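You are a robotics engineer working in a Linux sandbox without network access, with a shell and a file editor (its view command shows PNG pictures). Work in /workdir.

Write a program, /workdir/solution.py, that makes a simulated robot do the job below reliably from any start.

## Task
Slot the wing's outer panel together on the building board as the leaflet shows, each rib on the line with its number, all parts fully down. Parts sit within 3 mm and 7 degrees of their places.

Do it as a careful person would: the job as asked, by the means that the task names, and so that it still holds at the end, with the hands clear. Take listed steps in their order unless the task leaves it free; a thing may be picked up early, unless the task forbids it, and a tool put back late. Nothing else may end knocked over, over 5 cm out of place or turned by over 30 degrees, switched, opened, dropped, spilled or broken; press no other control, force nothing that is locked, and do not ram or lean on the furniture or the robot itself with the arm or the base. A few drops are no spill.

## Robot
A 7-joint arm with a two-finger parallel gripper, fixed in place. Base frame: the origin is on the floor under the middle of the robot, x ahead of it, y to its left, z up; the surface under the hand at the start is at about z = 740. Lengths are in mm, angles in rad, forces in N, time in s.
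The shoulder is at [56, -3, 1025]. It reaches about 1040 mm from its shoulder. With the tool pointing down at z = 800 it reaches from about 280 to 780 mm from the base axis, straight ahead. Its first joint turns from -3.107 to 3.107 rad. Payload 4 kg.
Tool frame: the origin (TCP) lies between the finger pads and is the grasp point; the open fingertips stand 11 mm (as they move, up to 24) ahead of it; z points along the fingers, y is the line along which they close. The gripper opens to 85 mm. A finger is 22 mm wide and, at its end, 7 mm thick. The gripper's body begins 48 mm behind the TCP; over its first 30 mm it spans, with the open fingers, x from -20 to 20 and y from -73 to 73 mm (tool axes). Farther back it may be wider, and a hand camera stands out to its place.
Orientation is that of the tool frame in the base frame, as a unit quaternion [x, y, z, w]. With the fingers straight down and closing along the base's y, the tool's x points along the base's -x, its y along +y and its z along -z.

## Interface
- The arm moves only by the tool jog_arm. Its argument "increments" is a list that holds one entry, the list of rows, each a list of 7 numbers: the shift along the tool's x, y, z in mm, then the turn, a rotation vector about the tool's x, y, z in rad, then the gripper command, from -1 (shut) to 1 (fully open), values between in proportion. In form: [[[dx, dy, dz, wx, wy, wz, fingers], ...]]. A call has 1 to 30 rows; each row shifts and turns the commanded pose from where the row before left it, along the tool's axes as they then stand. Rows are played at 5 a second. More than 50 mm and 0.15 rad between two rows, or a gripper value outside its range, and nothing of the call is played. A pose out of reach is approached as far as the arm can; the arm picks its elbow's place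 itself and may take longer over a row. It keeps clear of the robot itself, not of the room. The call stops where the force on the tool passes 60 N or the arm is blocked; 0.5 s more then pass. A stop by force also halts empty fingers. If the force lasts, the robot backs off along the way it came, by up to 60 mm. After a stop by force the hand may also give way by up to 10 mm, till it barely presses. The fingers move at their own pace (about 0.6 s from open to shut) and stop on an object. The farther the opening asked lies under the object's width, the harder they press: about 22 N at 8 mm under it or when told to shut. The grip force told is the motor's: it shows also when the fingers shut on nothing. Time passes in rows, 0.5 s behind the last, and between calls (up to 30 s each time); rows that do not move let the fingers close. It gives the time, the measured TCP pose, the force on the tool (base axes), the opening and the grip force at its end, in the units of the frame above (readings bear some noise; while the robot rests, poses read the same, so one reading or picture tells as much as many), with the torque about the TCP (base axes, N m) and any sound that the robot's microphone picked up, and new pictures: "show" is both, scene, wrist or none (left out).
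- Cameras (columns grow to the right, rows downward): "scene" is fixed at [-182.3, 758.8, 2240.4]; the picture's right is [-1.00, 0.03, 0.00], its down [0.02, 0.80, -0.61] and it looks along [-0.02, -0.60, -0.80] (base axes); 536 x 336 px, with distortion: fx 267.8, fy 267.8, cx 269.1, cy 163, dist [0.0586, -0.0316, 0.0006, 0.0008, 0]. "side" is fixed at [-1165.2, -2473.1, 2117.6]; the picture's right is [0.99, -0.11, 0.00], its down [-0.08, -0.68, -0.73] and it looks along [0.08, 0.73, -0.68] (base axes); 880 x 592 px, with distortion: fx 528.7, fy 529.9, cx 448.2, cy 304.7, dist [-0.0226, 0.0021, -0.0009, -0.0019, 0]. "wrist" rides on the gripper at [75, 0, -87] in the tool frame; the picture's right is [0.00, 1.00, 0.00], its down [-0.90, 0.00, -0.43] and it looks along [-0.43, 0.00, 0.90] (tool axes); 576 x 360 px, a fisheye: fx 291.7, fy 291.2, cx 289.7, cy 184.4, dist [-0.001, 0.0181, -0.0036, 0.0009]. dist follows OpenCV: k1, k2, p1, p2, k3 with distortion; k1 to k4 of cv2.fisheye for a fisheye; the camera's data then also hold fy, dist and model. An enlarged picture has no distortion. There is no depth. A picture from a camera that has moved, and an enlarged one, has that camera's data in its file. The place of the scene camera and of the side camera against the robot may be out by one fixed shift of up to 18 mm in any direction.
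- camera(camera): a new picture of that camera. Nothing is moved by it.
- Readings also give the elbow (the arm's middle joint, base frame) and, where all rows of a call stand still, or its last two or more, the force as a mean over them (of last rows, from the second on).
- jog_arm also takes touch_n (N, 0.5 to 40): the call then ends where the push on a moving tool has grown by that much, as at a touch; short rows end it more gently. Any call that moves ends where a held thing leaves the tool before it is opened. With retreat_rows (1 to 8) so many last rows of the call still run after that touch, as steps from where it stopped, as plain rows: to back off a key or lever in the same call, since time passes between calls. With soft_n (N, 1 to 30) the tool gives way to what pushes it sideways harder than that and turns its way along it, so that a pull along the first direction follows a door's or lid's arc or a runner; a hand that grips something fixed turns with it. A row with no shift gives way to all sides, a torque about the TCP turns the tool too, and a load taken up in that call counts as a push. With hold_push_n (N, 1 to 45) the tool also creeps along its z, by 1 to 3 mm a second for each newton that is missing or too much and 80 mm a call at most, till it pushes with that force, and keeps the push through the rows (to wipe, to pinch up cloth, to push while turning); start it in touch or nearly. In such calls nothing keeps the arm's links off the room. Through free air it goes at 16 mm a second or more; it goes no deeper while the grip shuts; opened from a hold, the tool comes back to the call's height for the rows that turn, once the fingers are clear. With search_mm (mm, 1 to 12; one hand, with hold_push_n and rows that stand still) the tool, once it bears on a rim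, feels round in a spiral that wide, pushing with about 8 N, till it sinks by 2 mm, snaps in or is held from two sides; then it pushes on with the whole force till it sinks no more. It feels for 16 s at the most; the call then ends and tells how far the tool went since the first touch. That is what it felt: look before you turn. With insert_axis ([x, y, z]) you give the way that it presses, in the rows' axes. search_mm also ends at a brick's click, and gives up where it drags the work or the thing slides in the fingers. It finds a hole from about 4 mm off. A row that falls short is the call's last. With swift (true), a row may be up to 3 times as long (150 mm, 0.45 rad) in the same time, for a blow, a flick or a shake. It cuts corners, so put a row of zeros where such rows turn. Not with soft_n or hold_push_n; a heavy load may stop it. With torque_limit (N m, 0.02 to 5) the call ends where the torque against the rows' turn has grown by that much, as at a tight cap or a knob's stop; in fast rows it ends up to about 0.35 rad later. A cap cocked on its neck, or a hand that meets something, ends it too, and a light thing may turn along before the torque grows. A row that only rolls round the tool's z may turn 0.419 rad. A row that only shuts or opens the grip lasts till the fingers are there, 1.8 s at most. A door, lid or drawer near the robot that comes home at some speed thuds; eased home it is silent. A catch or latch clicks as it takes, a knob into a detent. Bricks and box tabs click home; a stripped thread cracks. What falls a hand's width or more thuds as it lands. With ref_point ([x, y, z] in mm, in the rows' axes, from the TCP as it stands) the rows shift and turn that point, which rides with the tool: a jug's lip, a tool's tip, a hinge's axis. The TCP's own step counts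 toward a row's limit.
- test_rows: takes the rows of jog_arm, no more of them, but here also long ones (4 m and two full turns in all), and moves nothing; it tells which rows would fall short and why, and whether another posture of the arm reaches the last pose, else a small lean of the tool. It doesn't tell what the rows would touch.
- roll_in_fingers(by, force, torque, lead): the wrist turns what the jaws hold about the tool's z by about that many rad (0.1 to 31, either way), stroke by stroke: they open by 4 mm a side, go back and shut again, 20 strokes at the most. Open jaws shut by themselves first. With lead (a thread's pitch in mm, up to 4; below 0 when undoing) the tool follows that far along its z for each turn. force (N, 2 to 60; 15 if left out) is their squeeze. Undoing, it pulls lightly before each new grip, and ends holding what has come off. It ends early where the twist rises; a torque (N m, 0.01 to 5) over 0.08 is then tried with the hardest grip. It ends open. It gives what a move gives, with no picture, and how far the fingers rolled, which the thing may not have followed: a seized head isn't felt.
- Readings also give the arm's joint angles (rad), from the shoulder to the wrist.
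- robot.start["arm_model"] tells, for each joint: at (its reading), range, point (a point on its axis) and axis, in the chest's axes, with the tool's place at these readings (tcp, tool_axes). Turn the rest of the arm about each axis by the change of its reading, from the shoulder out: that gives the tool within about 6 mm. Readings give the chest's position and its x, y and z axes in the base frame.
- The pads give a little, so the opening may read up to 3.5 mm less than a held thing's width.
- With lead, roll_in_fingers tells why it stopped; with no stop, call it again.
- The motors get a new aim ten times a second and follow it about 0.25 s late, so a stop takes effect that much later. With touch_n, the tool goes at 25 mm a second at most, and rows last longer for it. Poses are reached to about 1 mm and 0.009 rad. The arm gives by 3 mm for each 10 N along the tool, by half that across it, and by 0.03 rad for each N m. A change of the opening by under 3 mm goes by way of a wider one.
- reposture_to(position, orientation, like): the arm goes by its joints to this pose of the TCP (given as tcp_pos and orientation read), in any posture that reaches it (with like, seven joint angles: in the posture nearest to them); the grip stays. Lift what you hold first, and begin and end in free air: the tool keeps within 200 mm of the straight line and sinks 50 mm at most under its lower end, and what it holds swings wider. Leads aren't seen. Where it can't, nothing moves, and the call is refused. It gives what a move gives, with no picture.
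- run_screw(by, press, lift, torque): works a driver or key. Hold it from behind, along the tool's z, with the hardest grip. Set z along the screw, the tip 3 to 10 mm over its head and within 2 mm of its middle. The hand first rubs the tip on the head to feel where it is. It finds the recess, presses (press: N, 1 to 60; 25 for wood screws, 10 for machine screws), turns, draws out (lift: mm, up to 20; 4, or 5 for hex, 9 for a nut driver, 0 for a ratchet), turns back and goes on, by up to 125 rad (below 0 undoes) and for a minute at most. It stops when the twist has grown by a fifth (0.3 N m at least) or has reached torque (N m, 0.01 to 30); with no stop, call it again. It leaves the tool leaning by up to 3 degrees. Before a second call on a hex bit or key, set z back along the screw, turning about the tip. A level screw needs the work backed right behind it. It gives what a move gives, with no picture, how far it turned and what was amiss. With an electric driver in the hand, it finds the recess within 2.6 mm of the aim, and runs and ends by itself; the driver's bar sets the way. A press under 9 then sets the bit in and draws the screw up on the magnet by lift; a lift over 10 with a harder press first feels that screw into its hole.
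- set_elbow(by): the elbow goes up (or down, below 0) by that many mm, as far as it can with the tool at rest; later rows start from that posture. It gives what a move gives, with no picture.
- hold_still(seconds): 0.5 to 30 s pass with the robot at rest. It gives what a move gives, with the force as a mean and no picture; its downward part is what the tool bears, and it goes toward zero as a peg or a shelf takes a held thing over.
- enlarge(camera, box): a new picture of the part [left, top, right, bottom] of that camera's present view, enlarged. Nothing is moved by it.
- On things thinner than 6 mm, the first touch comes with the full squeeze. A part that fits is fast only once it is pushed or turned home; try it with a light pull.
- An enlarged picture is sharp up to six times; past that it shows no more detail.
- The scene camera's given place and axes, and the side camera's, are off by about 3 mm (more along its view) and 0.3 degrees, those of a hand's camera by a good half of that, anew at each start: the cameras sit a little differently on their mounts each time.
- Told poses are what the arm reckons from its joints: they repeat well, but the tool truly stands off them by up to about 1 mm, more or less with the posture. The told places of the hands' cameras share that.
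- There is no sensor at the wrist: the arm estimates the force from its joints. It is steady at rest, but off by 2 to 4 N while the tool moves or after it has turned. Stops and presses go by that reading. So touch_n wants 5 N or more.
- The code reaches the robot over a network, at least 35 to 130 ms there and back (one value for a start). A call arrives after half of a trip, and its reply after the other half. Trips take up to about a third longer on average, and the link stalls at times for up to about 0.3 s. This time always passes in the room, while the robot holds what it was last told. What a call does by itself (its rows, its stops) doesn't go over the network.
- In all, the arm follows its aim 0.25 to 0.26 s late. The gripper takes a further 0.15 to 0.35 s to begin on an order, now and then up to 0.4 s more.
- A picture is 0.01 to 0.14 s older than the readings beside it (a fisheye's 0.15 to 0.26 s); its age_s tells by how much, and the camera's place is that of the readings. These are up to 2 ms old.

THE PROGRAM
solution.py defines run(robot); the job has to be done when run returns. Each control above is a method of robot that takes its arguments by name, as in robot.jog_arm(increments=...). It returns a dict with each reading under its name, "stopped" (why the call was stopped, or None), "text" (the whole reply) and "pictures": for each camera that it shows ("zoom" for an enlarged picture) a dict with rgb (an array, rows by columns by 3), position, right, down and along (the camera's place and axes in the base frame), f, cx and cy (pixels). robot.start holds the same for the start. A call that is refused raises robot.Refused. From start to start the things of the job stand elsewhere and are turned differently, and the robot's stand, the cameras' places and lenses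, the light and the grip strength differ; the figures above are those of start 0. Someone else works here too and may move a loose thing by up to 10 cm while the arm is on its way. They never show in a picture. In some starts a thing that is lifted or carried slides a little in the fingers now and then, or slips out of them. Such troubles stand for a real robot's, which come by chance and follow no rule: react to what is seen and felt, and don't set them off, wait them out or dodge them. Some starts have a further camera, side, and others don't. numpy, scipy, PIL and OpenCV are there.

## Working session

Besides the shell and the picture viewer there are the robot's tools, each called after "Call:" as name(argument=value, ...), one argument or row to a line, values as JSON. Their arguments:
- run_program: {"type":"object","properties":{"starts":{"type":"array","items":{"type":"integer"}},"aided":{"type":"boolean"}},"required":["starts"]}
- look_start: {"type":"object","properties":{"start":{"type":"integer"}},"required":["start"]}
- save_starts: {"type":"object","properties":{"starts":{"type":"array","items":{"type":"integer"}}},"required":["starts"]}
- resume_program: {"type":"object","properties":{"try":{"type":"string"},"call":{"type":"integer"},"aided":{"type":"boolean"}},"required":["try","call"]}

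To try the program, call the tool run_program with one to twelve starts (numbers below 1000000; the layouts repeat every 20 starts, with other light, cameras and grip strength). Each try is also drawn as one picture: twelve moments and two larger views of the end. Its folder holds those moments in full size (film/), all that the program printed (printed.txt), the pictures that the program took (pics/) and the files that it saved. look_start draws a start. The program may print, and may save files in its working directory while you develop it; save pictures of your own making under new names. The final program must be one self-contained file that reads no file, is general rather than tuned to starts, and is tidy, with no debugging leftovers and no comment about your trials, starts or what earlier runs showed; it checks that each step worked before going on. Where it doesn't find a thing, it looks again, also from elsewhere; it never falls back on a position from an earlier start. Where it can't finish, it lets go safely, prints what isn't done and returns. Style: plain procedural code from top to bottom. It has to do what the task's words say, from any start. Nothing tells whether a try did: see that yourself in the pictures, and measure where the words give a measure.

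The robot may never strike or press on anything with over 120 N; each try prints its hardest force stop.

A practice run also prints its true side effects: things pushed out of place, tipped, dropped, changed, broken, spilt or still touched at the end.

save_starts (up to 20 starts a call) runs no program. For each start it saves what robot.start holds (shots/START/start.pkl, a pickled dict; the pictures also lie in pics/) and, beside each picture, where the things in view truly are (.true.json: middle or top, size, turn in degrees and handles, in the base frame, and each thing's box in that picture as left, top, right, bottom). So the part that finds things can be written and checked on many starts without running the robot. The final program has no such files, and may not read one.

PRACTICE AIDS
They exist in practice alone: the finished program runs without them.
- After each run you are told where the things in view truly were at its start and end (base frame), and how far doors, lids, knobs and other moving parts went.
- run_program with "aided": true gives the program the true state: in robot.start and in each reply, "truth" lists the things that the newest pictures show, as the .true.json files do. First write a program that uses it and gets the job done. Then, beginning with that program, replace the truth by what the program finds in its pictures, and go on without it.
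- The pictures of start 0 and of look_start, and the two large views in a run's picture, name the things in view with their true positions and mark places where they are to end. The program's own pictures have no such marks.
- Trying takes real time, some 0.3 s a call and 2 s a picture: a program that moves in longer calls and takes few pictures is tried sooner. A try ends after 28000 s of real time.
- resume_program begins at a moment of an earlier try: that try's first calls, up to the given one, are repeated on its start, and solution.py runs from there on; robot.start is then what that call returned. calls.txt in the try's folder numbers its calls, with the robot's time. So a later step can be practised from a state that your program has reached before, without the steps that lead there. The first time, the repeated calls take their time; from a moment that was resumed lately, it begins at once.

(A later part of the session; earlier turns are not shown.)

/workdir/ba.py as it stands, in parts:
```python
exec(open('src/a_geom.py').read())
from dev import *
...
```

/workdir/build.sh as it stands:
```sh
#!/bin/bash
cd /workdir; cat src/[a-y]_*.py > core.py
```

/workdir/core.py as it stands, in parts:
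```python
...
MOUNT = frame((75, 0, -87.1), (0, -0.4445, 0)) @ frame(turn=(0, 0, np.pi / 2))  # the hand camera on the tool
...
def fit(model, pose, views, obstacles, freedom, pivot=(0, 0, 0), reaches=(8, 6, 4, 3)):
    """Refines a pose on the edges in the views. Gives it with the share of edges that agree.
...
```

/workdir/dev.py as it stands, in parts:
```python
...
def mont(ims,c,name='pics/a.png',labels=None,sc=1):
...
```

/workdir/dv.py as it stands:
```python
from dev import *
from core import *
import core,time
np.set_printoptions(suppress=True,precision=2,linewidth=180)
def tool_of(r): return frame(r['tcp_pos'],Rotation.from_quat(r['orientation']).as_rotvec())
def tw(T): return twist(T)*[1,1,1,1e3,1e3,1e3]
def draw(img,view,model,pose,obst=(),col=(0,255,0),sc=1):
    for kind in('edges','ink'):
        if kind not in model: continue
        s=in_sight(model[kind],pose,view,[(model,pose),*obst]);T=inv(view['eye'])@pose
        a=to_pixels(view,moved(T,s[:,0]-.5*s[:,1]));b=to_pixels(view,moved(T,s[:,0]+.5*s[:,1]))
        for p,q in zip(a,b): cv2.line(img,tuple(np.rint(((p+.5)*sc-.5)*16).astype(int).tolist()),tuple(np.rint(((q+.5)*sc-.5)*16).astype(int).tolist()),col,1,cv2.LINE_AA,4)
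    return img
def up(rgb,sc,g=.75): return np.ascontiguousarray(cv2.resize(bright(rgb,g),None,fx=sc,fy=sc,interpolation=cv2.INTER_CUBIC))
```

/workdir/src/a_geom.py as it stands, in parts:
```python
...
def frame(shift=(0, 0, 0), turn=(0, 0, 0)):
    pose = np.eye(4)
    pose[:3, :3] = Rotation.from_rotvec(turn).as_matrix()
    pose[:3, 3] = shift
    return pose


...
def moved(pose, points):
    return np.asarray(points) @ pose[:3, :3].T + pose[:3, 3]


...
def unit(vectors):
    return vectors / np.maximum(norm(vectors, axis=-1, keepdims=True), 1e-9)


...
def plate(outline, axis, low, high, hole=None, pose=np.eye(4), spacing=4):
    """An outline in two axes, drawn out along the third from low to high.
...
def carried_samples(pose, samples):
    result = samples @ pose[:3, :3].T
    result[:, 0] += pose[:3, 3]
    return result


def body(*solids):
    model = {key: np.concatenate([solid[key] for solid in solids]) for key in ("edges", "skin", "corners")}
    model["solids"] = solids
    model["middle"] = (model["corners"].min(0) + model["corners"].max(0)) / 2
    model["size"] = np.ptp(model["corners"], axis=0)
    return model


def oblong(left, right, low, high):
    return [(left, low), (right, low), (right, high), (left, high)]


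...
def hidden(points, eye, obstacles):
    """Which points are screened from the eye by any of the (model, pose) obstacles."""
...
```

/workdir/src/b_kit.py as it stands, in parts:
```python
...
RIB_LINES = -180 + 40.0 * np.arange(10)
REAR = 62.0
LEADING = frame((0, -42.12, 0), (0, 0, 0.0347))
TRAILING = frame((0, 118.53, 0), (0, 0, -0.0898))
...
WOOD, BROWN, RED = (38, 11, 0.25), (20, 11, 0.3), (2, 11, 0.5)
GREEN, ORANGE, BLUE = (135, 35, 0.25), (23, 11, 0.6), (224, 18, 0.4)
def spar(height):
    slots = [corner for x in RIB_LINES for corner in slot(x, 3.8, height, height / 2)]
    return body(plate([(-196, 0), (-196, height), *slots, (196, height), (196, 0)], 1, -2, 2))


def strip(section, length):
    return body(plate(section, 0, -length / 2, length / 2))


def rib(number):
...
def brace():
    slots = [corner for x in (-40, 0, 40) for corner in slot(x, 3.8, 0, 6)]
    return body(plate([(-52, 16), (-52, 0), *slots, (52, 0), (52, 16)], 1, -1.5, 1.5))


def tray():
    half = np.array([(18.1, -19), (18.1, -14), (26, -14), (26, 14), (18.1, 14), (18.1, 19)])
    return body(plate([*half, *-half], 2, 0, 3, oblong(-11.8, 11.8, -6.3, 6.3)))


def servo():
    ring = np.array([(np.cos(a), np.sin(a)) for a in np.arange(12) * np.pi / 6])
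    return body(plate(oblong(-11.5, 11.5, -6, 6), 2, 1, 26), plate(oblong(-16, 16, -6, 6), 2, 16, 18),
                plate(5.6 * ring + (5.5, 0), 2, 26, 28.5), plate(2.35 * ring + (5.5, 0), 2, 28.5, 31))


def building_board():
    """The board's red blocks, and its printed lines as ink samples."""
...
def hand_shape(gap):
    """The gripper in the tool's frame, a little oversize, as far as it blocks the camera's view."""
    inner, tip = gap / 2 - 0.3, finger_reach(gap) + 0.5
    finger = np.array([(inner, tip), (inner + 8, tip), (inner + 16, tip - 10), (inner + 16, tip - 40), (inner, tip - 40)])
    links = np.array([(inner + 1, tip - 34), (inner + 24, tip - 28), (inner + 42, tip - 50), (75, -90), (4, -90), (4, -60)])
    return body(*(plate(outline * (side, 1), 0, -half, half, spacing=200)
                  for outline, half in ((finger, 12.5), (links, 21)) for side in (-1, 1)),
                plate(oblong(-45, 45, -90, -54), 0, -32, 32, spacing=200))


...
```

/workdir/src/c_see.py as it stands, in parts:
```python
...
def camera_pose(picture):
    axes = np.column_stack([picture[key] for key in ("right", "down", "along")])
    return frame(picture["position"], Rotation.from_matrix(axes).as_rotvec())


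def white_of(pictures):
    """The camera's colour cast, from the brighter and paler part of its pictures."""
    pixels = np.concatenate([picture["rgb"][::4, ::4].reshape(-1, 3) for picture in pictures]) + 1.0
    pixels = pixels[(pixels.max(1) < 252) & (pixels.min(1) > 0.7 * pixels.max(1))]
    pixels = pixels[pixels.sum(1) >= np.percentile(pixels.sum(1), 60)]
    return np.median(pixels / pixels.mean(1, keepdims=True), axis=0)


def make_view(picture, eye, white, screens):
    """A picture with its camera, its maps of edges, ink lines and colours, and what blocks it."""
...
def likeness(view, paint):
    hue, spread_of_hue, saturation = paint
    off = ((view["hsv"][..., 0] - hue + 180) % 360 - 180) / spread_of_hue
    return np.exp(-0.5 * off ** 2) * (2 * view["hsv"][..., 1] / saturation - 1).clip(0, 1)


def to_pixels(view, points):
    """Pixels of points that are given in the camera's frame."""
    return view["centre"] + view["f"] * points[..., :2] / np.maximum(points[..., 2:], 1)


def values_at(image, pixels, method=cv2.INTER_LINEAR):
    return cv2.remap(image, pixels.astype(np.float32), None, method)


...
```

View /workdir/pics/a.png

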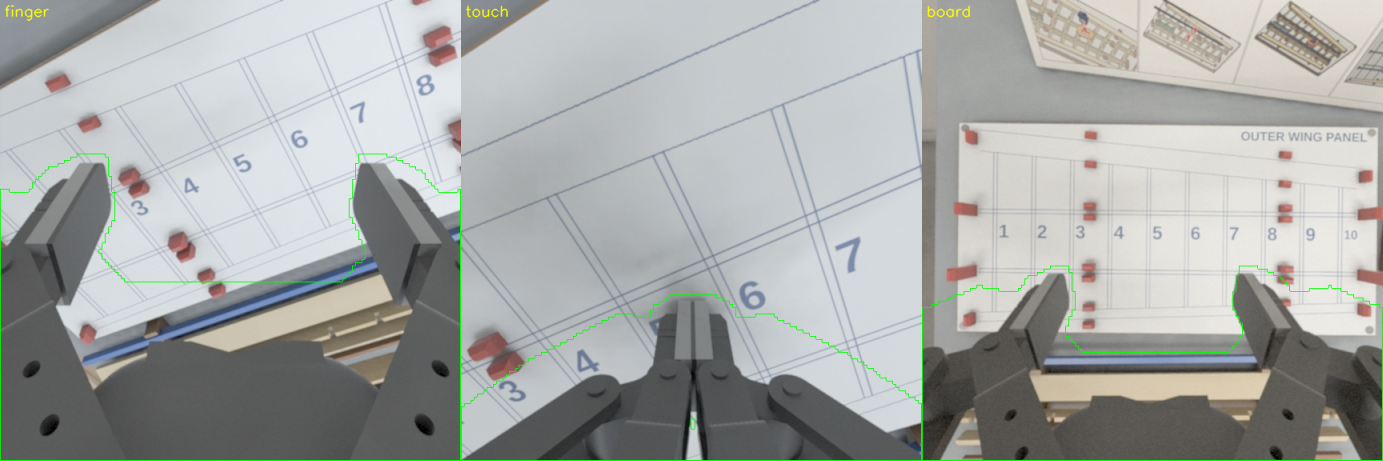

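```bash
cd /workdir && python3 - <<'E'
s=open('src/b_kit.py').read()
s=s.replace("links = np.array([(inner + 1, tip - 34), (inner + 24, tip - 28), (inner + 42, tip - 50), (75, -90), (4, -90), (4, -60)])","links = np.array([(inner + 1, tip - 42), (inner + 24, tip - 38), (70, -62), (70, -90), (4, -90), (4, -60)])")
s=s.replace("(links, 21))","(links, 20))").replace("plate(oblong(-45, 45, -90, -54), 0, -32, 32, spacing=200)","plate(oblong(-45, 45, -90, -50), 0, -22, 22, spacing=200)")
open('src/b_kit.py','w').write(s)
s=open('src/a_geom.py').read()
s=s.replace('''def oblong(''','''def group(members):
    """One model made of several (model, pose) members."""
    return body(*({**solid, "axes": pose @ solid["axes"], "corners": moved(pose, solid["corners"]),
                   "edges": carried_samples(pose, solid["edges"]), "skin": carried_samples(pose, solid["skin"])}
                  for model, pose in members for solid in model["solids"]))


def oblong(''')
open('src/a_geom.py','w').write(s)
E
cat > src/d_search.py <<'E'


def thinned(samples, count):
    return samples[np.random.default_rng(0).permutation(len(samples))[:count]]


def top_marks(model, pose, count):
    """What a model shows from above: points on it, points just off it, and edges with their weights."""
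    skin, edges = (carried_samples(pose, model[key]) for key in ("skin", "edges"))
    above, itself = pose[:3, 3] + (0, 0, 1e4), [(model, pose)]
    skin = thinned(skin[skin[:, 1, 2] > 0.5], 3 * count)
    on = skin[~hidden(skin[:, 0] + 0.5 * skin[:, 1], above, itself), 0][:count]
    edges = edges[(edges[:, 2:, 2].max(1) > 0.5) & (edges[:, 2:, 2].min(1) < 0.5)]
    edges = edges[~hidden(edges[:, 0] + 0.5 * (edges[:, 2] + edges[:, 3]), above, itself)]
    lengthwise = abs(edges[:, 1] @ pose[:3, 0]) > 0.5
    kinds = [thinned(edges[lengthwise], count), thinned(edges[~lengthwise], count // 2)]
    weights = np.concatenate([np.full(len(kind), share / len(kind)) for kind, share in zip(kinds, (0.6, 0.4))])
    edges = np.concatenate(kinds)
    off = edges[:, 0] + 3 * unit((edges[:, 2] + edges[:, 3]) * (1, 1, 0))
    return on, thinned(off[~hidden(off - (0, 0, 30), above, itself)], count // 2), edges, weights


def clue_map(view, paint, blur):
    """Channels: how much of the paint shows, the grain of the edges (two), and what isn't blocked."""
    if "free" not in view:
        grid = np.dstack(np.meshgrid(*(np.arange(2, side, 4) for side in view["size"])))
        rays = np.dstack([(grid - view["centre"]) / view["f"], np.ones(grid.shape[:2])])
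        blocked = hidden(moved(view["eye"], 200 * rays.reshape(-1, 3)), view["eye"][:3, 3], view["screens"])
        view["free"] = cv2.resize(1 - blocked.reshape(grid.shape[:2]).astype(np.float32), tuple(view["size"]))
    clues = np.dstack([likeness(view, paint), view["grain"], view["free"]]) * view["free"][..., None]
    return cv2.GaussianBlur(clues, (0, 0), max(0.3, blur))


def ratings(marks, places, views, maps):
    """How well the marks suit the views when they are shifted and turned by each (x, y, yaw)."""
    on, off, edges, weights = marks
    points = np.concatenate([on, off, edges[:, 0], edges[:, 0] + edges[:, 1]]).astype(np.float32)
    cuts = np.cumsum([len(on), len(off), len(edges)])
    result = []
    for batch in np.array_split(places.astype(np.float32), len(places) // 4000 + 1):
        flat = (points[:, 0] + 1j * points[:, 1]) * np.exp(1j * batch[:, 2:]) + batch[:, :1] + 1j * batch[:, 1:2]
        world = np.dstack([flat.real, flat.imag, np.broadcast_to(points[:, 2], flat.shape)])
        paint, grain, seen = 0, 0, 0
        for view, clues in zip(views, maps):
            pixels = to_pixels(view, moved(inv(view["eye"]).astype(np.float32), world))
            found = values_at(clues, pixels[:, :cuts[2]])
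            ax, ay = np.moveaxis(pixels[:, cuts[2]:] - pixels[:, cuts[1]:cuts[2]], -1, 0)
            across = (ay * ay - ax * ax) * found[:, cuts[1]:, 1] - 2 * ax * ay * found[:, cuts[1]:, 2]
            paint, grain, seen = paint + found[..., 0], grain + across / (ax * ax + ay * ay + 1e-9), seen + found[..., 3]
        seen = np.maximum(seen, 1)
        paint, grain = paint / seen, grain / seen[:, cuts[1]:]
        colour = paint[:, :cuts[0]].mean(1) - 0.4 * paint[:, cuts[0]:cuts[1]].mean(1)
        result.append(colour.clip(0) * (0.3 + grain @ weights))
    return np.concatenate(result)


def leaders(places, scores, apart, lever, count):
    """The best places that are not too like one another."""
    order = np.argsort(-scores)
    cells = np.rint(places[order] * (1, 1, lever) / apart)
    return order[np.sort(np.unique(cells, axis=0, return_index=True)[1])[:count]]


def search(thing, pose, views, shift=None, turn=np.pi):
    """Slides and turns a thing, level, to where the views show it best. Gives the pose and its rating.

    With a shift it stays that near to the pose; without, it is tried wherever its paint shows.
    """
    model, random = thing["model"], np.random.default_rng(0)
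    middle = moved(pose, model["middle"])
    centred = frame(-middle * (1, 1, 0)) @ pose
    lever = norm(model["size"]) / 3
    marks = top_marks(model, centred, 24)
    if shift is None:
        spots = np.concatenate([painted_spots(view, thing["paint"], marks[0][:, 2].mean()) for view in views])
        if len(spots) == 0:
            return pose, 0.0
        yaws = random.uniform(-turn, turn, 40000)
        flat = random.choice(spots, len(yaws)) - random.choice(marks[0] @ (1, 1j, 0), len(yaws)) * np.exp(1j * yaws)
        places, steps = np.c_[flat.real, flat.imag, yaws], (3, 3, 2, 2, 1, 1, 0.5, 0.3)
    else:
        places = (*middle[:2], 0) + random.uniform(-1, 1, (3000, 3)) * (shift, shift, turn)
        steps = [step for step in (3, 2, 1, 0.5, 0.3, 0.2) if step < max(0.6, shift / 5)]
    for step in steps:
        maps = [clue_map(view, thing["paint"], 0.5 * step * view["f"] / (view["eye"][2, 3] - middle[2])) for view in views]
        scores = ratings(marks, places, views, maps)
        best = leaders(places, scores, 4 * step, lever, 40 if step > 0.5 else 12)
        (x, y, yaw), score = places[best[0]], scores[best[0]]
        jumps = random.standard_t(1.5, (40, len(best), 3)).clip(-15, 15) * (step, step, step / lever) / 2
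        places = np.concatenate([places[best], *(places[best] + jumps)])
        marks = top_marks(model, centred, 80) if len(marks[0]) <= 24 else marks
    return frame((x, y, 0), (0, 0, yaw)) @ centred, float(score)


def painted_spots(view, paint, height):
    """Where a paint shows, taken to be at this height, as complex numbers x + iy."""
    rows, columns = np.nonzero(clue_map(view, paint, 0)[..., 0] > 0.5)
    rays = np.c_[(np.c_[columns, rows] - view["centre"]) / view["f"], np.ones(len(rows))] @ view["eye"][:3, :3].T
    return (view["eye"][:3, 3] + rays * (height - view["eye"][2, 3]) / rays[:, 2:]) @ (1, 1j, 0)
E
cat >> src/b_kit.py <<'E'


def kit():
    """The parts in the leaflet's order.

    A part's x runs along it and the fingers close along its y. home is its pose on the board;
    grip is its thickness, and the x and z on it that the fingertips go to.
    """
    def part(name, model, paint, home, grip, **more):
        return {"name": name, "model": model, "paint": paint, "home": home, "grip": grip, **more}

    nose = [(-4, 0), (5, 0), (5, 13), (0.7, 12), (-3, 9), (-5, 5)]
    wedge = [(-11, 0), (11, 0), (11, 3.3), (-11, 9.5)]
    parts = [part("main spar", spar(18), WOOD, frame(), (4, 0, 3), bay=0),
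             part("rear spar", spar(12), WOOD, frame((0, REAR, 0)), (4, 0, 1.5), bay=69),
             part("leading edge", strip(nose, 391), WOOD, LEADING, (10, 0, 1.5), bay=45),
             part("trailing edge", strip(wedge, 391), WOOD, TRAILING, (22, 0, 0), bay=97)]
    parts += [part(f"rib {k + 1}", rib(k + 1), WOOD, frame((x, 0, 0), (0, 0, np.pi / 2)), (3, 25, 8))
              for k, x in enumerate(RIB_LINES)]
    parts += [part("brace", brace(), GREEN, frame((-140, 14, 13)), (3, -20, 7)),
              part("servo tray", tray(), ORANGE, frame((40, 36, 20.5)), (38, 0, -4)),
              part("servo", servo(), BLUE, frame((40, 36, 7.5)), (12, 0, 17.5)),
              part("top spar", strip(oblong(-3, 3, 0, 6), 392), BLUE, frame((0, 0, 23)), (6, 0, -2), bay=124),
              part("thin spar cap", strip(oblong(-2.5, 2.5, 0, 4.5), 392), BROWN, frame((0, REAR, 16.5)), (5, 0, -2), bay=22)]
    return {entry["name"]: entry for entry in parts}
E
./build.sh
cat > v3.py <<'E'
from dv import *
import sys
K=kit()
board={'model':building_board(),'paint':RED}
strips={'model':group([(p['model'],frame((0,p['bay'],0))) for p in K.values() if 'bay' in p and p['paint']==WOOD]),'paint':WOOD}
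ribs={'model':group([(K['rib 8']['model'],frame((0,28*(k-4.5),0))) for k in range(10)]),'paint':WOOD}
T=[('board',board,754),('strips',strips,752),('ribs',ribs,746),('brace',K['brace'],744),('tray',K['servo tray'],754),('servo',K['servo'],740)]
ims=[];lab=[];out={}
for s in [1,2,3,6,7,8,9,10,12,14,16,19]:
    L=pickle.load(open(f'runs/007_start{s}/log.pkl','rb'));tr={t['name']:t for t in pickle.load(open(f'runs/007_start{s}/log.pkl','rb'))[0][2]['truth']}
    w=white_of([l[1] for l in L[:3]])
    V=[make_view(p,camera_pose(p),w,[(hand_shape(85),camera_pose(p)@inv(MOUNT))]) for t,p,r in L]
    im=[up(l[1]['rgb'],1) for l in L[:3]];txt=f'{s} {w}'
    t0=time.time()
    for n,th,z in T:
        P,sc=search(th,frame((0,0,z)),V[:3]);P2,q=fit(th['model'],P,V[:3],[],[3,3,.5,.001,.001,.03])
        txt+=f' | {n} {sc:.2f} {q:.2f}';out[s,n]=P2
        for i,v in zip(im,V): draw(i,v,th['model'],P2)
    print(txt,round(time.time()-t0,1))
    ims+=im;lab+=[s]*3
pickle.dump(out,open('found.pkl','wb'))
mont(ims,6,labels=lab,sc=.55)
E
python3 v3.py
```

```text
1 [1.01 0.99 1.01] | board 0.71 0.59 | strips 0.62 0.66 | ribs 0.43 0.59 | brace 0.57 0.57 | tray 0.61 0.69 | servo 0.43 0.23 12.0
2 [1.02 1.   0.98] | board 0.63 0.73 | strips 0.50 0.79 | ribs 0.34 0.50 | brace 0.20 0.61 | tray 0.37 0.40 | servo 0.64 0.50 11.5
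3 [1.02 1.   0.98] | board 0.42 0.71 | strips 0.70 0.76 | ribs 0.35 0.55 | brace 0.75 0.44 | tray 0.99 0.72 | servo 0.59 0.58 12.1
6 [1.03 1.01 0.96] | board 0.68 0.69 | strips 0.70 0.74 | ribs 0.42 0.60 | brace 0.86 0.77 | tray 0.92 0.87 | servo 0.51 0.47 12.3
7 [1. 1. 1.] | board 0.70 0.62 | strips 0.64 0.62 | ribs 0.42 0.63 | brace 0.74 0.75 | tray 0.94 0.77 | servo 0.46 0.19 11.0
8 [0.93 0.98 1.09] | board 0.69 0.78 | strips 0.74 0.81 | ribs 0.41 0.70 | brace 0.23 0.58 | tray 0.98 0.80 | servo 0.54 0.54 11.0
9 [1.01 1.01 0.99] | board 0.73 0.74 | strips 0.57 0.84 | ribs 0.38 0.69 | brace 0.60 0.83 | tray 1.08 0.93 | servo 0.40 0.29 11.6
10 [1.04 1.01 0.96] | board 0.74 0.72 | strips 0.57 0.84 | ribs 0.40 0.63 | brace 0.66 0.51 | tray 0.78 0.88 | servo 0.57 0.53 12.3
12 [0.98 1.   1.03] | board 0.50 0.69 | strips 0.64 0.78 | ribs 0.27 0.62 | brace 0.60 0.75 | tray 0.22 0.46 | servo 0.58 0.64 12.1
14 [1. 1. 1.] | board 0.77 0.70 | strips 0.67 0.77 | ribs 0.42 0.69 | brace 0.33 0.65 | tray 0.87 0.77 | servo 0.38 0.25 11.9
16 [1.04 1.   0.96] | board 0.84 0.76 | strips 0.67 0.85 | ribs 0.48 0.73 | brace 0.62 0.87 | tray 0.90 0.89 | servo 0.83 0.66 12.1
19 [1.01 0.99 1.01] | board 0.85 0.65 | strips 0.62 0.78 | ribs 0.30 0.56 | brace 0.78 0.69 | tray 0.47 0.88 | servo 0.39 0.47 12.0
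```

View /workdir/pics/a.png

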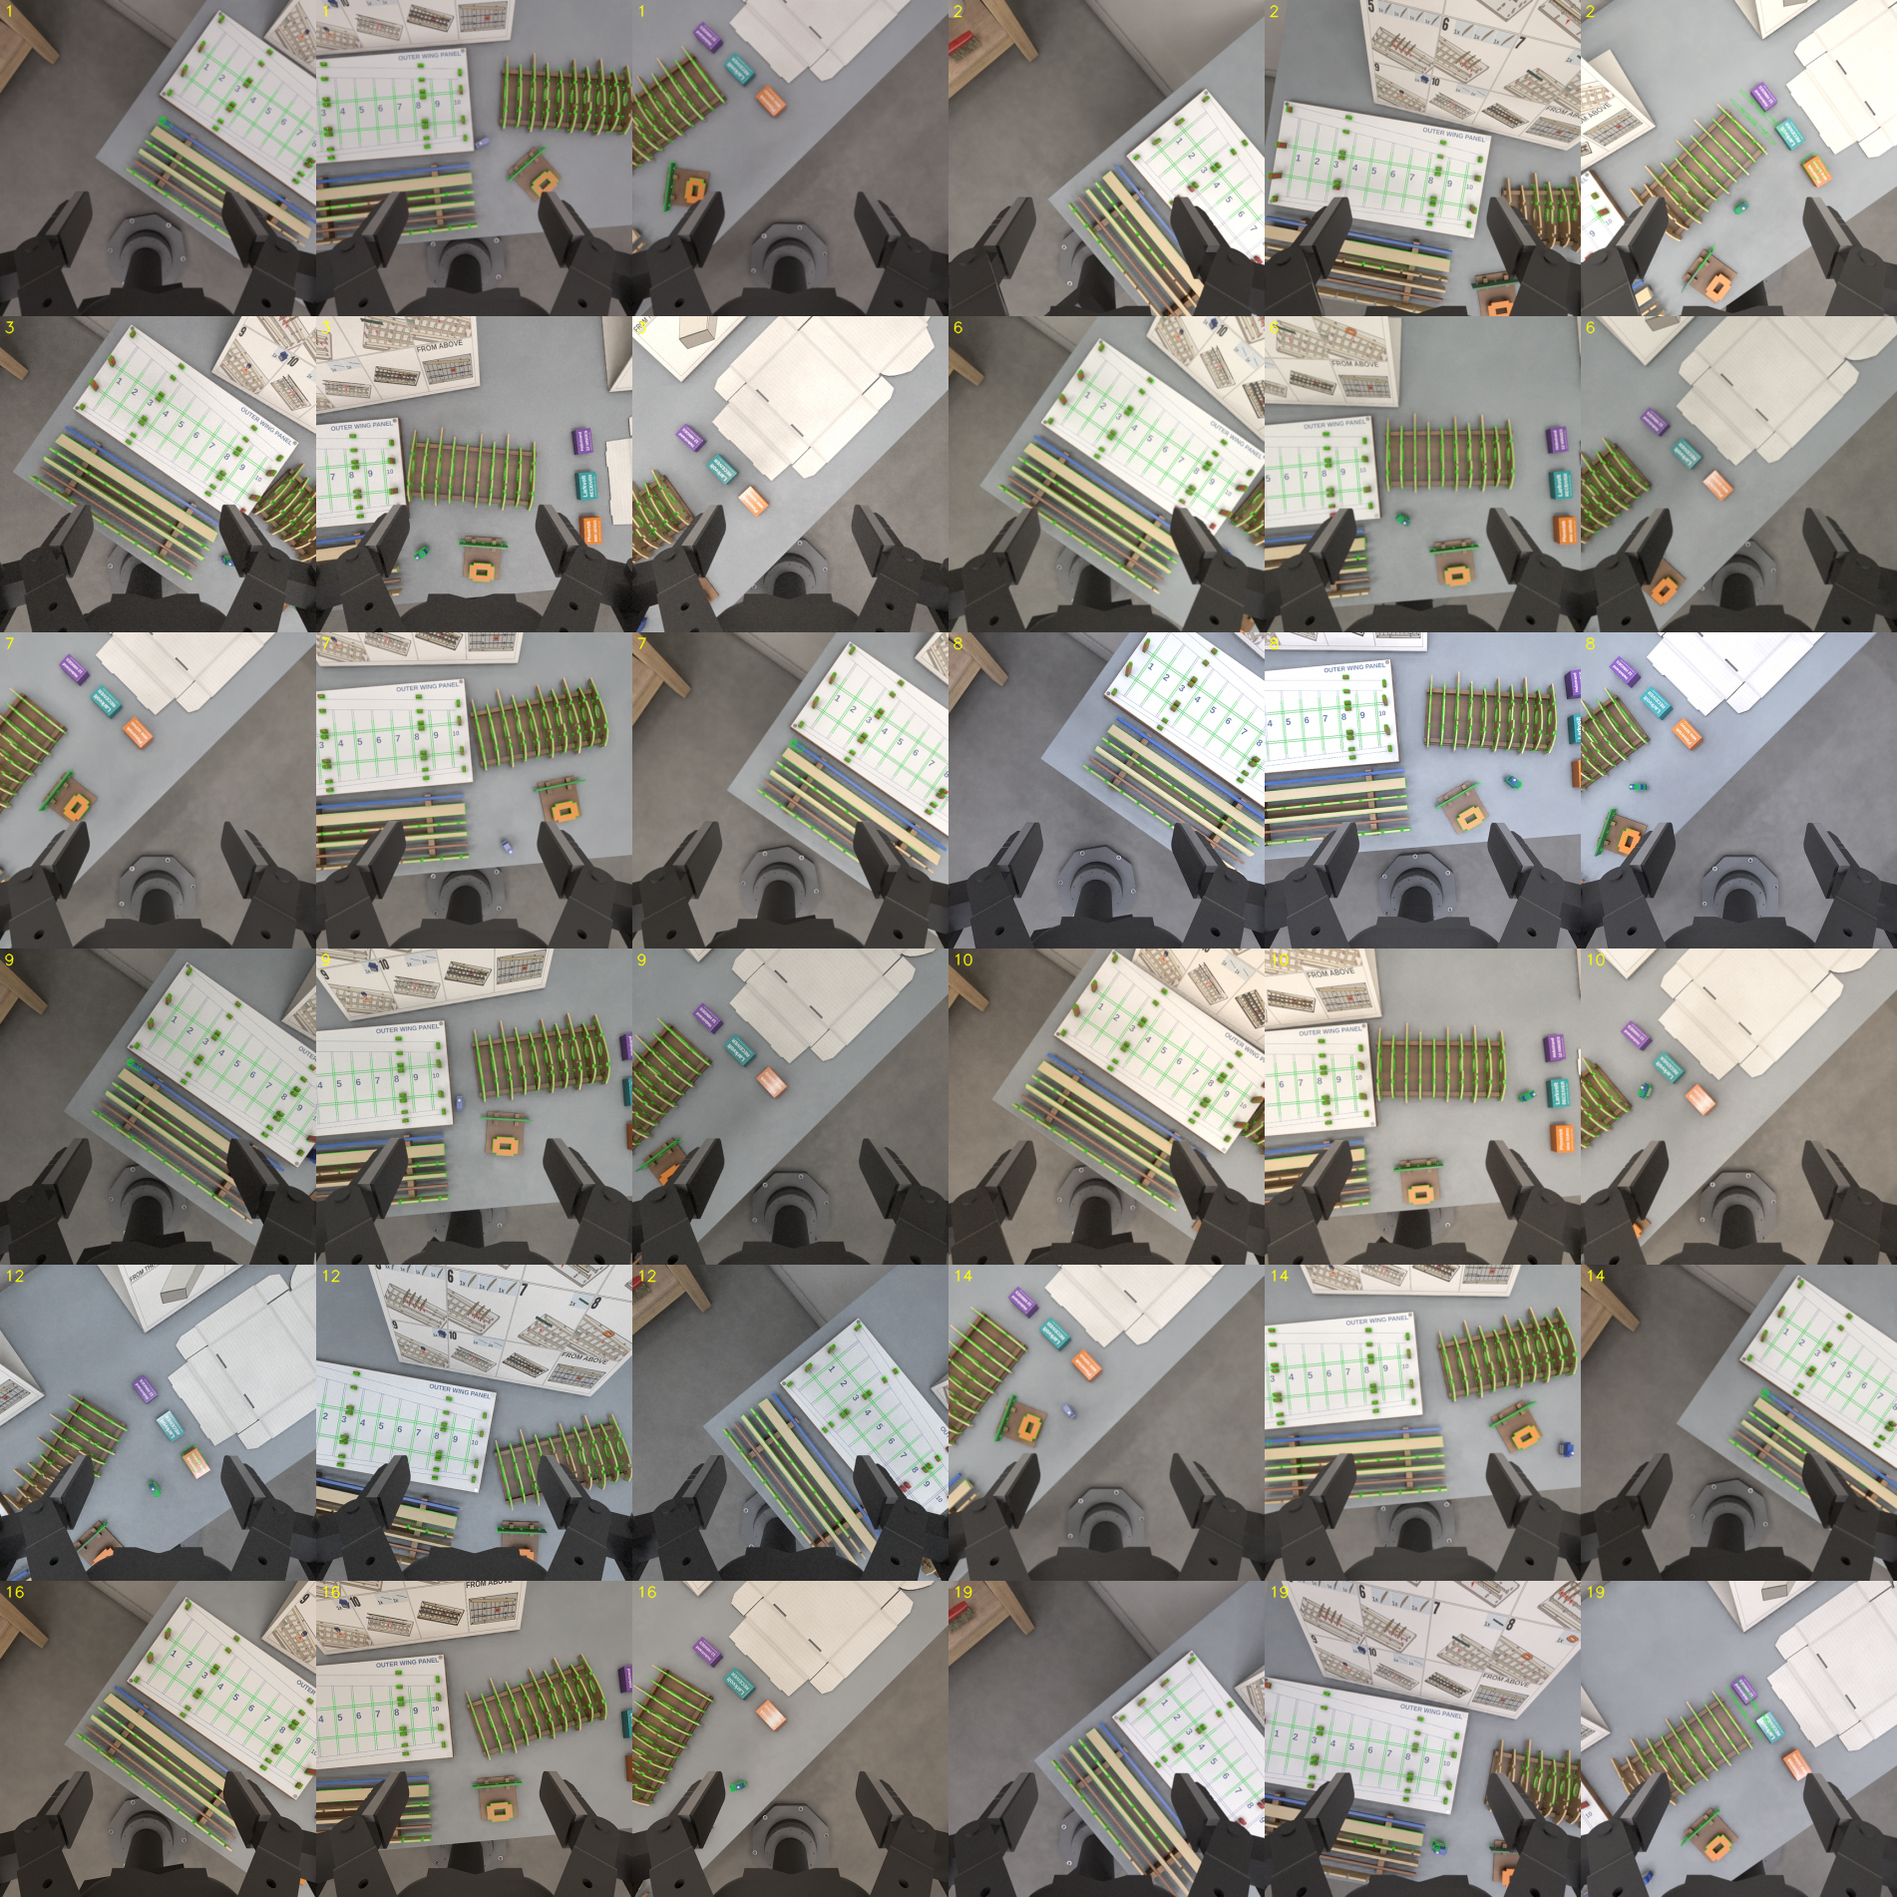

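```bash
cd /workdir && cat > v4.py <<'E'
from dv import *
import json,glob
for s in range(20):
    d=pickle.load(open(f'shots/{s}/start.pkl','rb'))
    tr=json.load(open(glob.glob(f'shots/{s}/pics/*scene.true.json')[0]))
    tr=tr if isinstance(tr,list) else tr[list(tr)[0]]
    print(s,d['chest position'],np.round(d['tcp_pos']),np.round(d['joint angles'],1), round(np.hypot(tr[0]['centre'][0]-60,tr[0]['centre'][1])),tr[0]['name'],tr[0]['foot_top_z'], d['pictures']['wrist']['f'],d['pictures']['wrist']['cx'],d['pictures']['wrist']['cy'])
print(d['arm_model'])
K=kit();F=pickle.load(open('found.pkl','rb'))
for n,key,off in [('brace','brace',0),('servo tray','tray',0),('servo','servo',0),('top spar','strips',124),('thin spar cap','strips',22),('trailing edge','strips',97)]:
  print(n)
  for s in [1,2,3,6,7,8,9,10,12,14,16,19]:
    L=pickle.load(open(f'runs/007_start{s}/log.pkl','rb'));w=white_of([l[1] for l in L[:3]]);t=''
    for _,p,r in L:
        v={'eye':camera_pose(p),'f':p['f'],'centre':np.array([p['cx'],p['cy']])}
        on=top_marks(K[n]['model'],F[s,key]@frame((0,off,0)),80)[0];px=to_pixels(v,moved(inv(v['eye']),on));ok=(px>5).all(1)&(px[:,0]<570)&(px[:,1]<340)
        if ok.sum()>10:
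            c=np.median(values_at((p['rgb']/w).astype(np.float32),px[ok][None])[0],0);h=cv2.cvtColor(c[None,None]+8,cv2.COLOR_RGB2HSV)[0,0];t+=' (%d %.2f %d)'%tuple(h)
    print('  ',s,t,end=';')
  print()
E
python3 v4.py
```

```text
Traceback (most recent call last):
  File "/workdir/v4.py", line 7, in <module>
    print(s,d['chest position'],np.round(d['tcp_pos']),np.round(d['joint angles'],1), round(np.hypot(tr[0]['centre'][0]-60,tr[0]['centre'][1])),tr[0]['name'],tr[0]['foot_top_z'], d['pictures']['wrist']['f'],d['pictures']['wrist']['cx'],d['pictures']['wrist']['cy'])
                                                                                                     ~~^^^
TypeError: 'float' object is not subscriptable
```

```bash
cd /workdir && head -c 400 shots/0/pics/*scene.true.json; sed -i "s/tr=tr if isinstance(tr,list) else tr\[list(tr)\[0\]\]/tr=[v for v in tr.values() if isinstance(v,list) and isinstance(v[0],dict)][0]/" v4.py; python3 v4.py
```

```text
{"time_s": 0.0, "things": [{"name": "main spar", "centre": [301.0, 111.0, 761.0], "size": [392.0, 4.0, 18.0], "yaw": -90.0, "tilt": 0, "foot_top_z": [752.0, 770.0], "box": [177, 201, 191, 268]}, {"name": "thin spar cap", "centre": [323.0, 111.0, 754.0], "size": [392.0, 5.0, 5.0], "yaw": -90.0, "tilt": 0, "foot_top_z": [752.0, 757.0], "box": [174, 203, 187, 268]}, {"name": "leading edge", "centre":0 [-0.0, 0.1, 1024.8] [ 298. -382. 1077.] [-0.9  0.3  0.2  1.4 -0.1  1.5 -2.1] 265 main spar [752.0, 770.0] 291.7 289.7 184.4
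1 [-0.0, -0.2, 1024.8] [ 338.  356. 1057.] [ 0.9  0.3 -0.1  1.4  0.   1.4  2.2] 423 main spar [752.0, 770.0] 291.7 289.7 184.4
2 [0.1, -0.1, 1024.7] [ 421.  186. 1015.] [-0.   0.3 -0.7  1.6  0.2  1.2  2.4] 301 main spar [752.0, 770.0] 291.7 289.7 184.4
3 [-0.1, 0.1, 1024.7] [  30.  459. 1029.] [ 1.6  0.4 -0.   1.4  0.   1.3  1.5] 438 main spar [752.0, 770.0] 291.7 289.7 184.4
4 [-0.0, -0.1, 1024.9] [ 167.  428. 1036.] [ 1.3  0.3 -0.1  1.5  0.   1.3  1.8] 344 main spar [752.0, 770.0] 291.7 289.7 184.4
5 [-0.0, 0.2, 1024.8] [ 444.  120. 1048.] [-0.5  0.4 -1.1  1.6  0.4  1.4  2.5] 438 main spar [752.0, 770.0] 291.7 289.7 184.4
6 [-0.1, 0.1, 1024.9] [ 392.  325. 1017.] [ 0.7  0.4 -0.1  1.4  0.1  1.3  2.3] 412 main spar [752.0, 770.0] 291.7 289.7 184.4
7 [-0.0, 0.2, 1024.7] [ 515.  252. 1012.] [ 0.3  0.6 -0.5  1.2  0.2  1.4  2.5] 438 main spar [752.0, 770.0] 291.7 289.7 184.4
8 [-0.2, -0.1, 1024.8] [ 360.  310. 1057.] [ 0.7  0.3 -0.1  1.5  0.   1.4  2.3] 493 main spar [752.0, 770.0] 291.7 289.7 184.4
9 [0.1, 0.1, 1024.7] [  57.  372. 1079.] [ 1.6  0.1 -0.   1.6  0.   1.4  1.6] 419 main spar [752.0, 770.0] 291.7 289.7 184.4
10 [-0.1, 0.2, 1024.9] [ -41.  374. 1101.] [ 1.3  0.2 -0.7  1.5  0.2  1.5  1.1] 439 main spar [752.0, 770.0] 291.7 289.7 184.4
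11 [-0.0, 0.0, 1024.8] [ 191.  324. 1098.] [ 1.2  0.1  0.   1.6 -0.   1.5  2. ] 442 main spar [752.0, 770.0] 291.7 289.7 184.4
12 [0.1, -0.0, 1024.7] [ 460.   14. 1020.] [ 2.2 -0.7  1.5  1.7  0.7  1.5  2.4] 371 main spar [752.0, 770.0] 291.7 289.7 184.4
13 [-0.0, -0.2, 1024.8] [ -68.  438. 1061.] [ 1.6  0.4 -0.4  1.4  0.2  1.4  1.1] 422 main spar [752.0, 770.0] 291.7 289.7 184.4
14 [0.2, -0.0, 1024.8] [ 426.  172. 1014.] [-0.1  0.3 -0.7  1.6  0.2  1.2  2.5] 415 main spar [752.0, 770.0] 291.7 289.7 184.4
15 [-0.1, 0.0, 1024.7] [ 247.  345. 1067.] [ 1.   0.2 -0.   1.6  0.   1.4  2.1] 453 main spar [752.0, 770.0] 291.7 289.7 184.4
16 [0.1, 0.0, 1024.7] [ 243.  370. 1097.] [ 1.1  0.2 -0.   1.4  0.   1.5  2. ] 432 main spar [752.0, 770.0] 291.7 289.7 184.4
17 [0.0, -0.1, 1024.9] [ 106.  361. 1081.] [ 1.4  0.1 -0.   1.6  0.   1.4  1.7] 362 main spar [752.0, 770.0] 291.7 289.7 184.4
18 [0.0, 0.1, 1024.8] [ 543.    3. 1008.] [-0.5  0.6 -0.9  1.4  0.5  1.4  2.7] 329 main spar [752.0, 770.0] 291.7 289.7 184.4
19 [-0.1, 0.0, 1024.8] [ 344.  306. 1029.] [ 0.8  0.3 -0.1  1.6  0.   1.3  2.3] 343 main spar [752.0, 770.0] 291.7 289.7 184.4
{'at': [0.78103, 0.28082, -0.05027, 1.58371, 0.01449, 1.27706, 2.30855], 'range': [[-3.05433, 3.05433], [-2.19911, 2.19911], [-3.05433, 3.05433], [0.03491, 2.53073], [-3.05433, 3.05433], [-2.04204, 2.04204], [-3.05433, 3.05433]], 'point': [[60.0, 0.0, -128.4], [63.8, -3.8, 0.0], [109.7, 32.7, 202.1], [146.4, 78.1, 404.4], [275.8, 230.1, 344.2], [343.8, 305.3, 313.6], [343.7, 305.4, 146.1]], 'axis': [[0.0, 0.0, 1.0], [-0.7041, 0.7101, 0.0], [-0.1968, -0.1951, -0.9608], [-0.7375, 0.6752, 0.0139], [-0.6435, -0.7087, 0.2892], [-0.7404, 0.6722, 0.0], [-0.0002, -0.0002, 1.0]], 'slides': [False, False, False, False, False, False, False], 'tcp': [343.8, 305.5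, 4.1], 'tool_axes': [[-1.0, -0.0006, -0.0002], [-0.0006, 1.0, 0.0002], [0.0002, 0.0002, -1.0]]}
brace
   1  (122 0.19 110) (131 0.32 96);   2 ;   3 ;   6 ;   7  (133 0.30 120) (125 0.24 126);   8  (83 0.16 142);   9  (132 0.19 135);   10 ;   12 ;   14  (127 0.28 123) (52 0.25 115);   16 ;   19 ;
servo tray
   1  (24 0.63 200) (23 0.74 195);   2  (23 0.61 252);   3 ;   6 ;   7  (22 0.72 237) (23 0.70 242);   8  (25 0.61 281);   9 ;   10 ;   12  (354 0.27 86);   14  (22 0.70 241) (24 0.71 261);   16 ;   19 ;
servo
   1  (222 0.49 122) (220 0.14 96);   2 ;   3 ;   6 ;   7  (217 0.53 150) (238 0.05 135);   8  (226 0.59 198) (228 0.58 182);   9  (214 0.47 98) (221 0.49 117);   10  (226 0.64 179) (225 0.57 157);   12 ;   14  (222 0.51 158) (227 0.04 150);   16 ;   19 ;
top spar
   1  (223 0.45 149) (223 0.53 139) (222 0.54 126);   2  (224 0.48 191) (223 0.50 150);   3  (222 0.56 168) (222 0.55 180);   6  (222 0.56 181) (221 0.57 163);   7  (222 0.53 163) (220 0.48 189) (220 0.54 178);   8  (221 0.54 203) (220 0.61 194) (220 0.55 213);   9  (222 0.50 142) (221 0.50 138);   10  (221 0.53 173) (222 0.44 142);   12  (222 0.57 169);   14  (221 0.58 180) (222 0.46 178) (220 0.56 199);   16  (222 0.51 154) (220 0.55 167);   19  (224 0.52 175) (219 0.41 123);
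thin spar cap
   1  (20 0.41 124) (19 0.39 107);   2  (19 0.36 131);   3  (20 0.39 125) (18 0.38 141);   6  (19 0.35 142) (20 0.35 125);   7  (20 0.42 164) (20 0.39 155);   8  (20 0.42 185) (19 0.40 170);   9  (21 0.41 113) (19 0.32 117);   10  (20 0.41 144) (20 0.32 121);   12  (21 0.36 146);   14  (20 0.41 149) (19 0.38 164);   16  (20 0.42 132) (19 0.32 133);   19  (18 0.34 112);
trailing edge
   1  (35 0.31 183) (35 0.32 183) (34 0.32 164);   2  (36 0.30 204);   3  (36 0.29 197) (36 0.30 211);   6  (37 0.29 214) (37 0.29 191);   7  (34 0.32 217) (34 0.31 238) (34 0.32 223);   8  (33 0.33 253) (34 0.33 257) (34 0.33 262);   9  (36 0.31 170) (36 0.30 190);   10  (34 0.32 223) (35 0.32 212);   12  (35 0.28 200);   14  (35 0.32 233) (35 0.32 215) (35 0.32 243);   16  (36 0.31 192) (36 0.31 207);   19  (36 0.28 200) (36 0.28 177);
```

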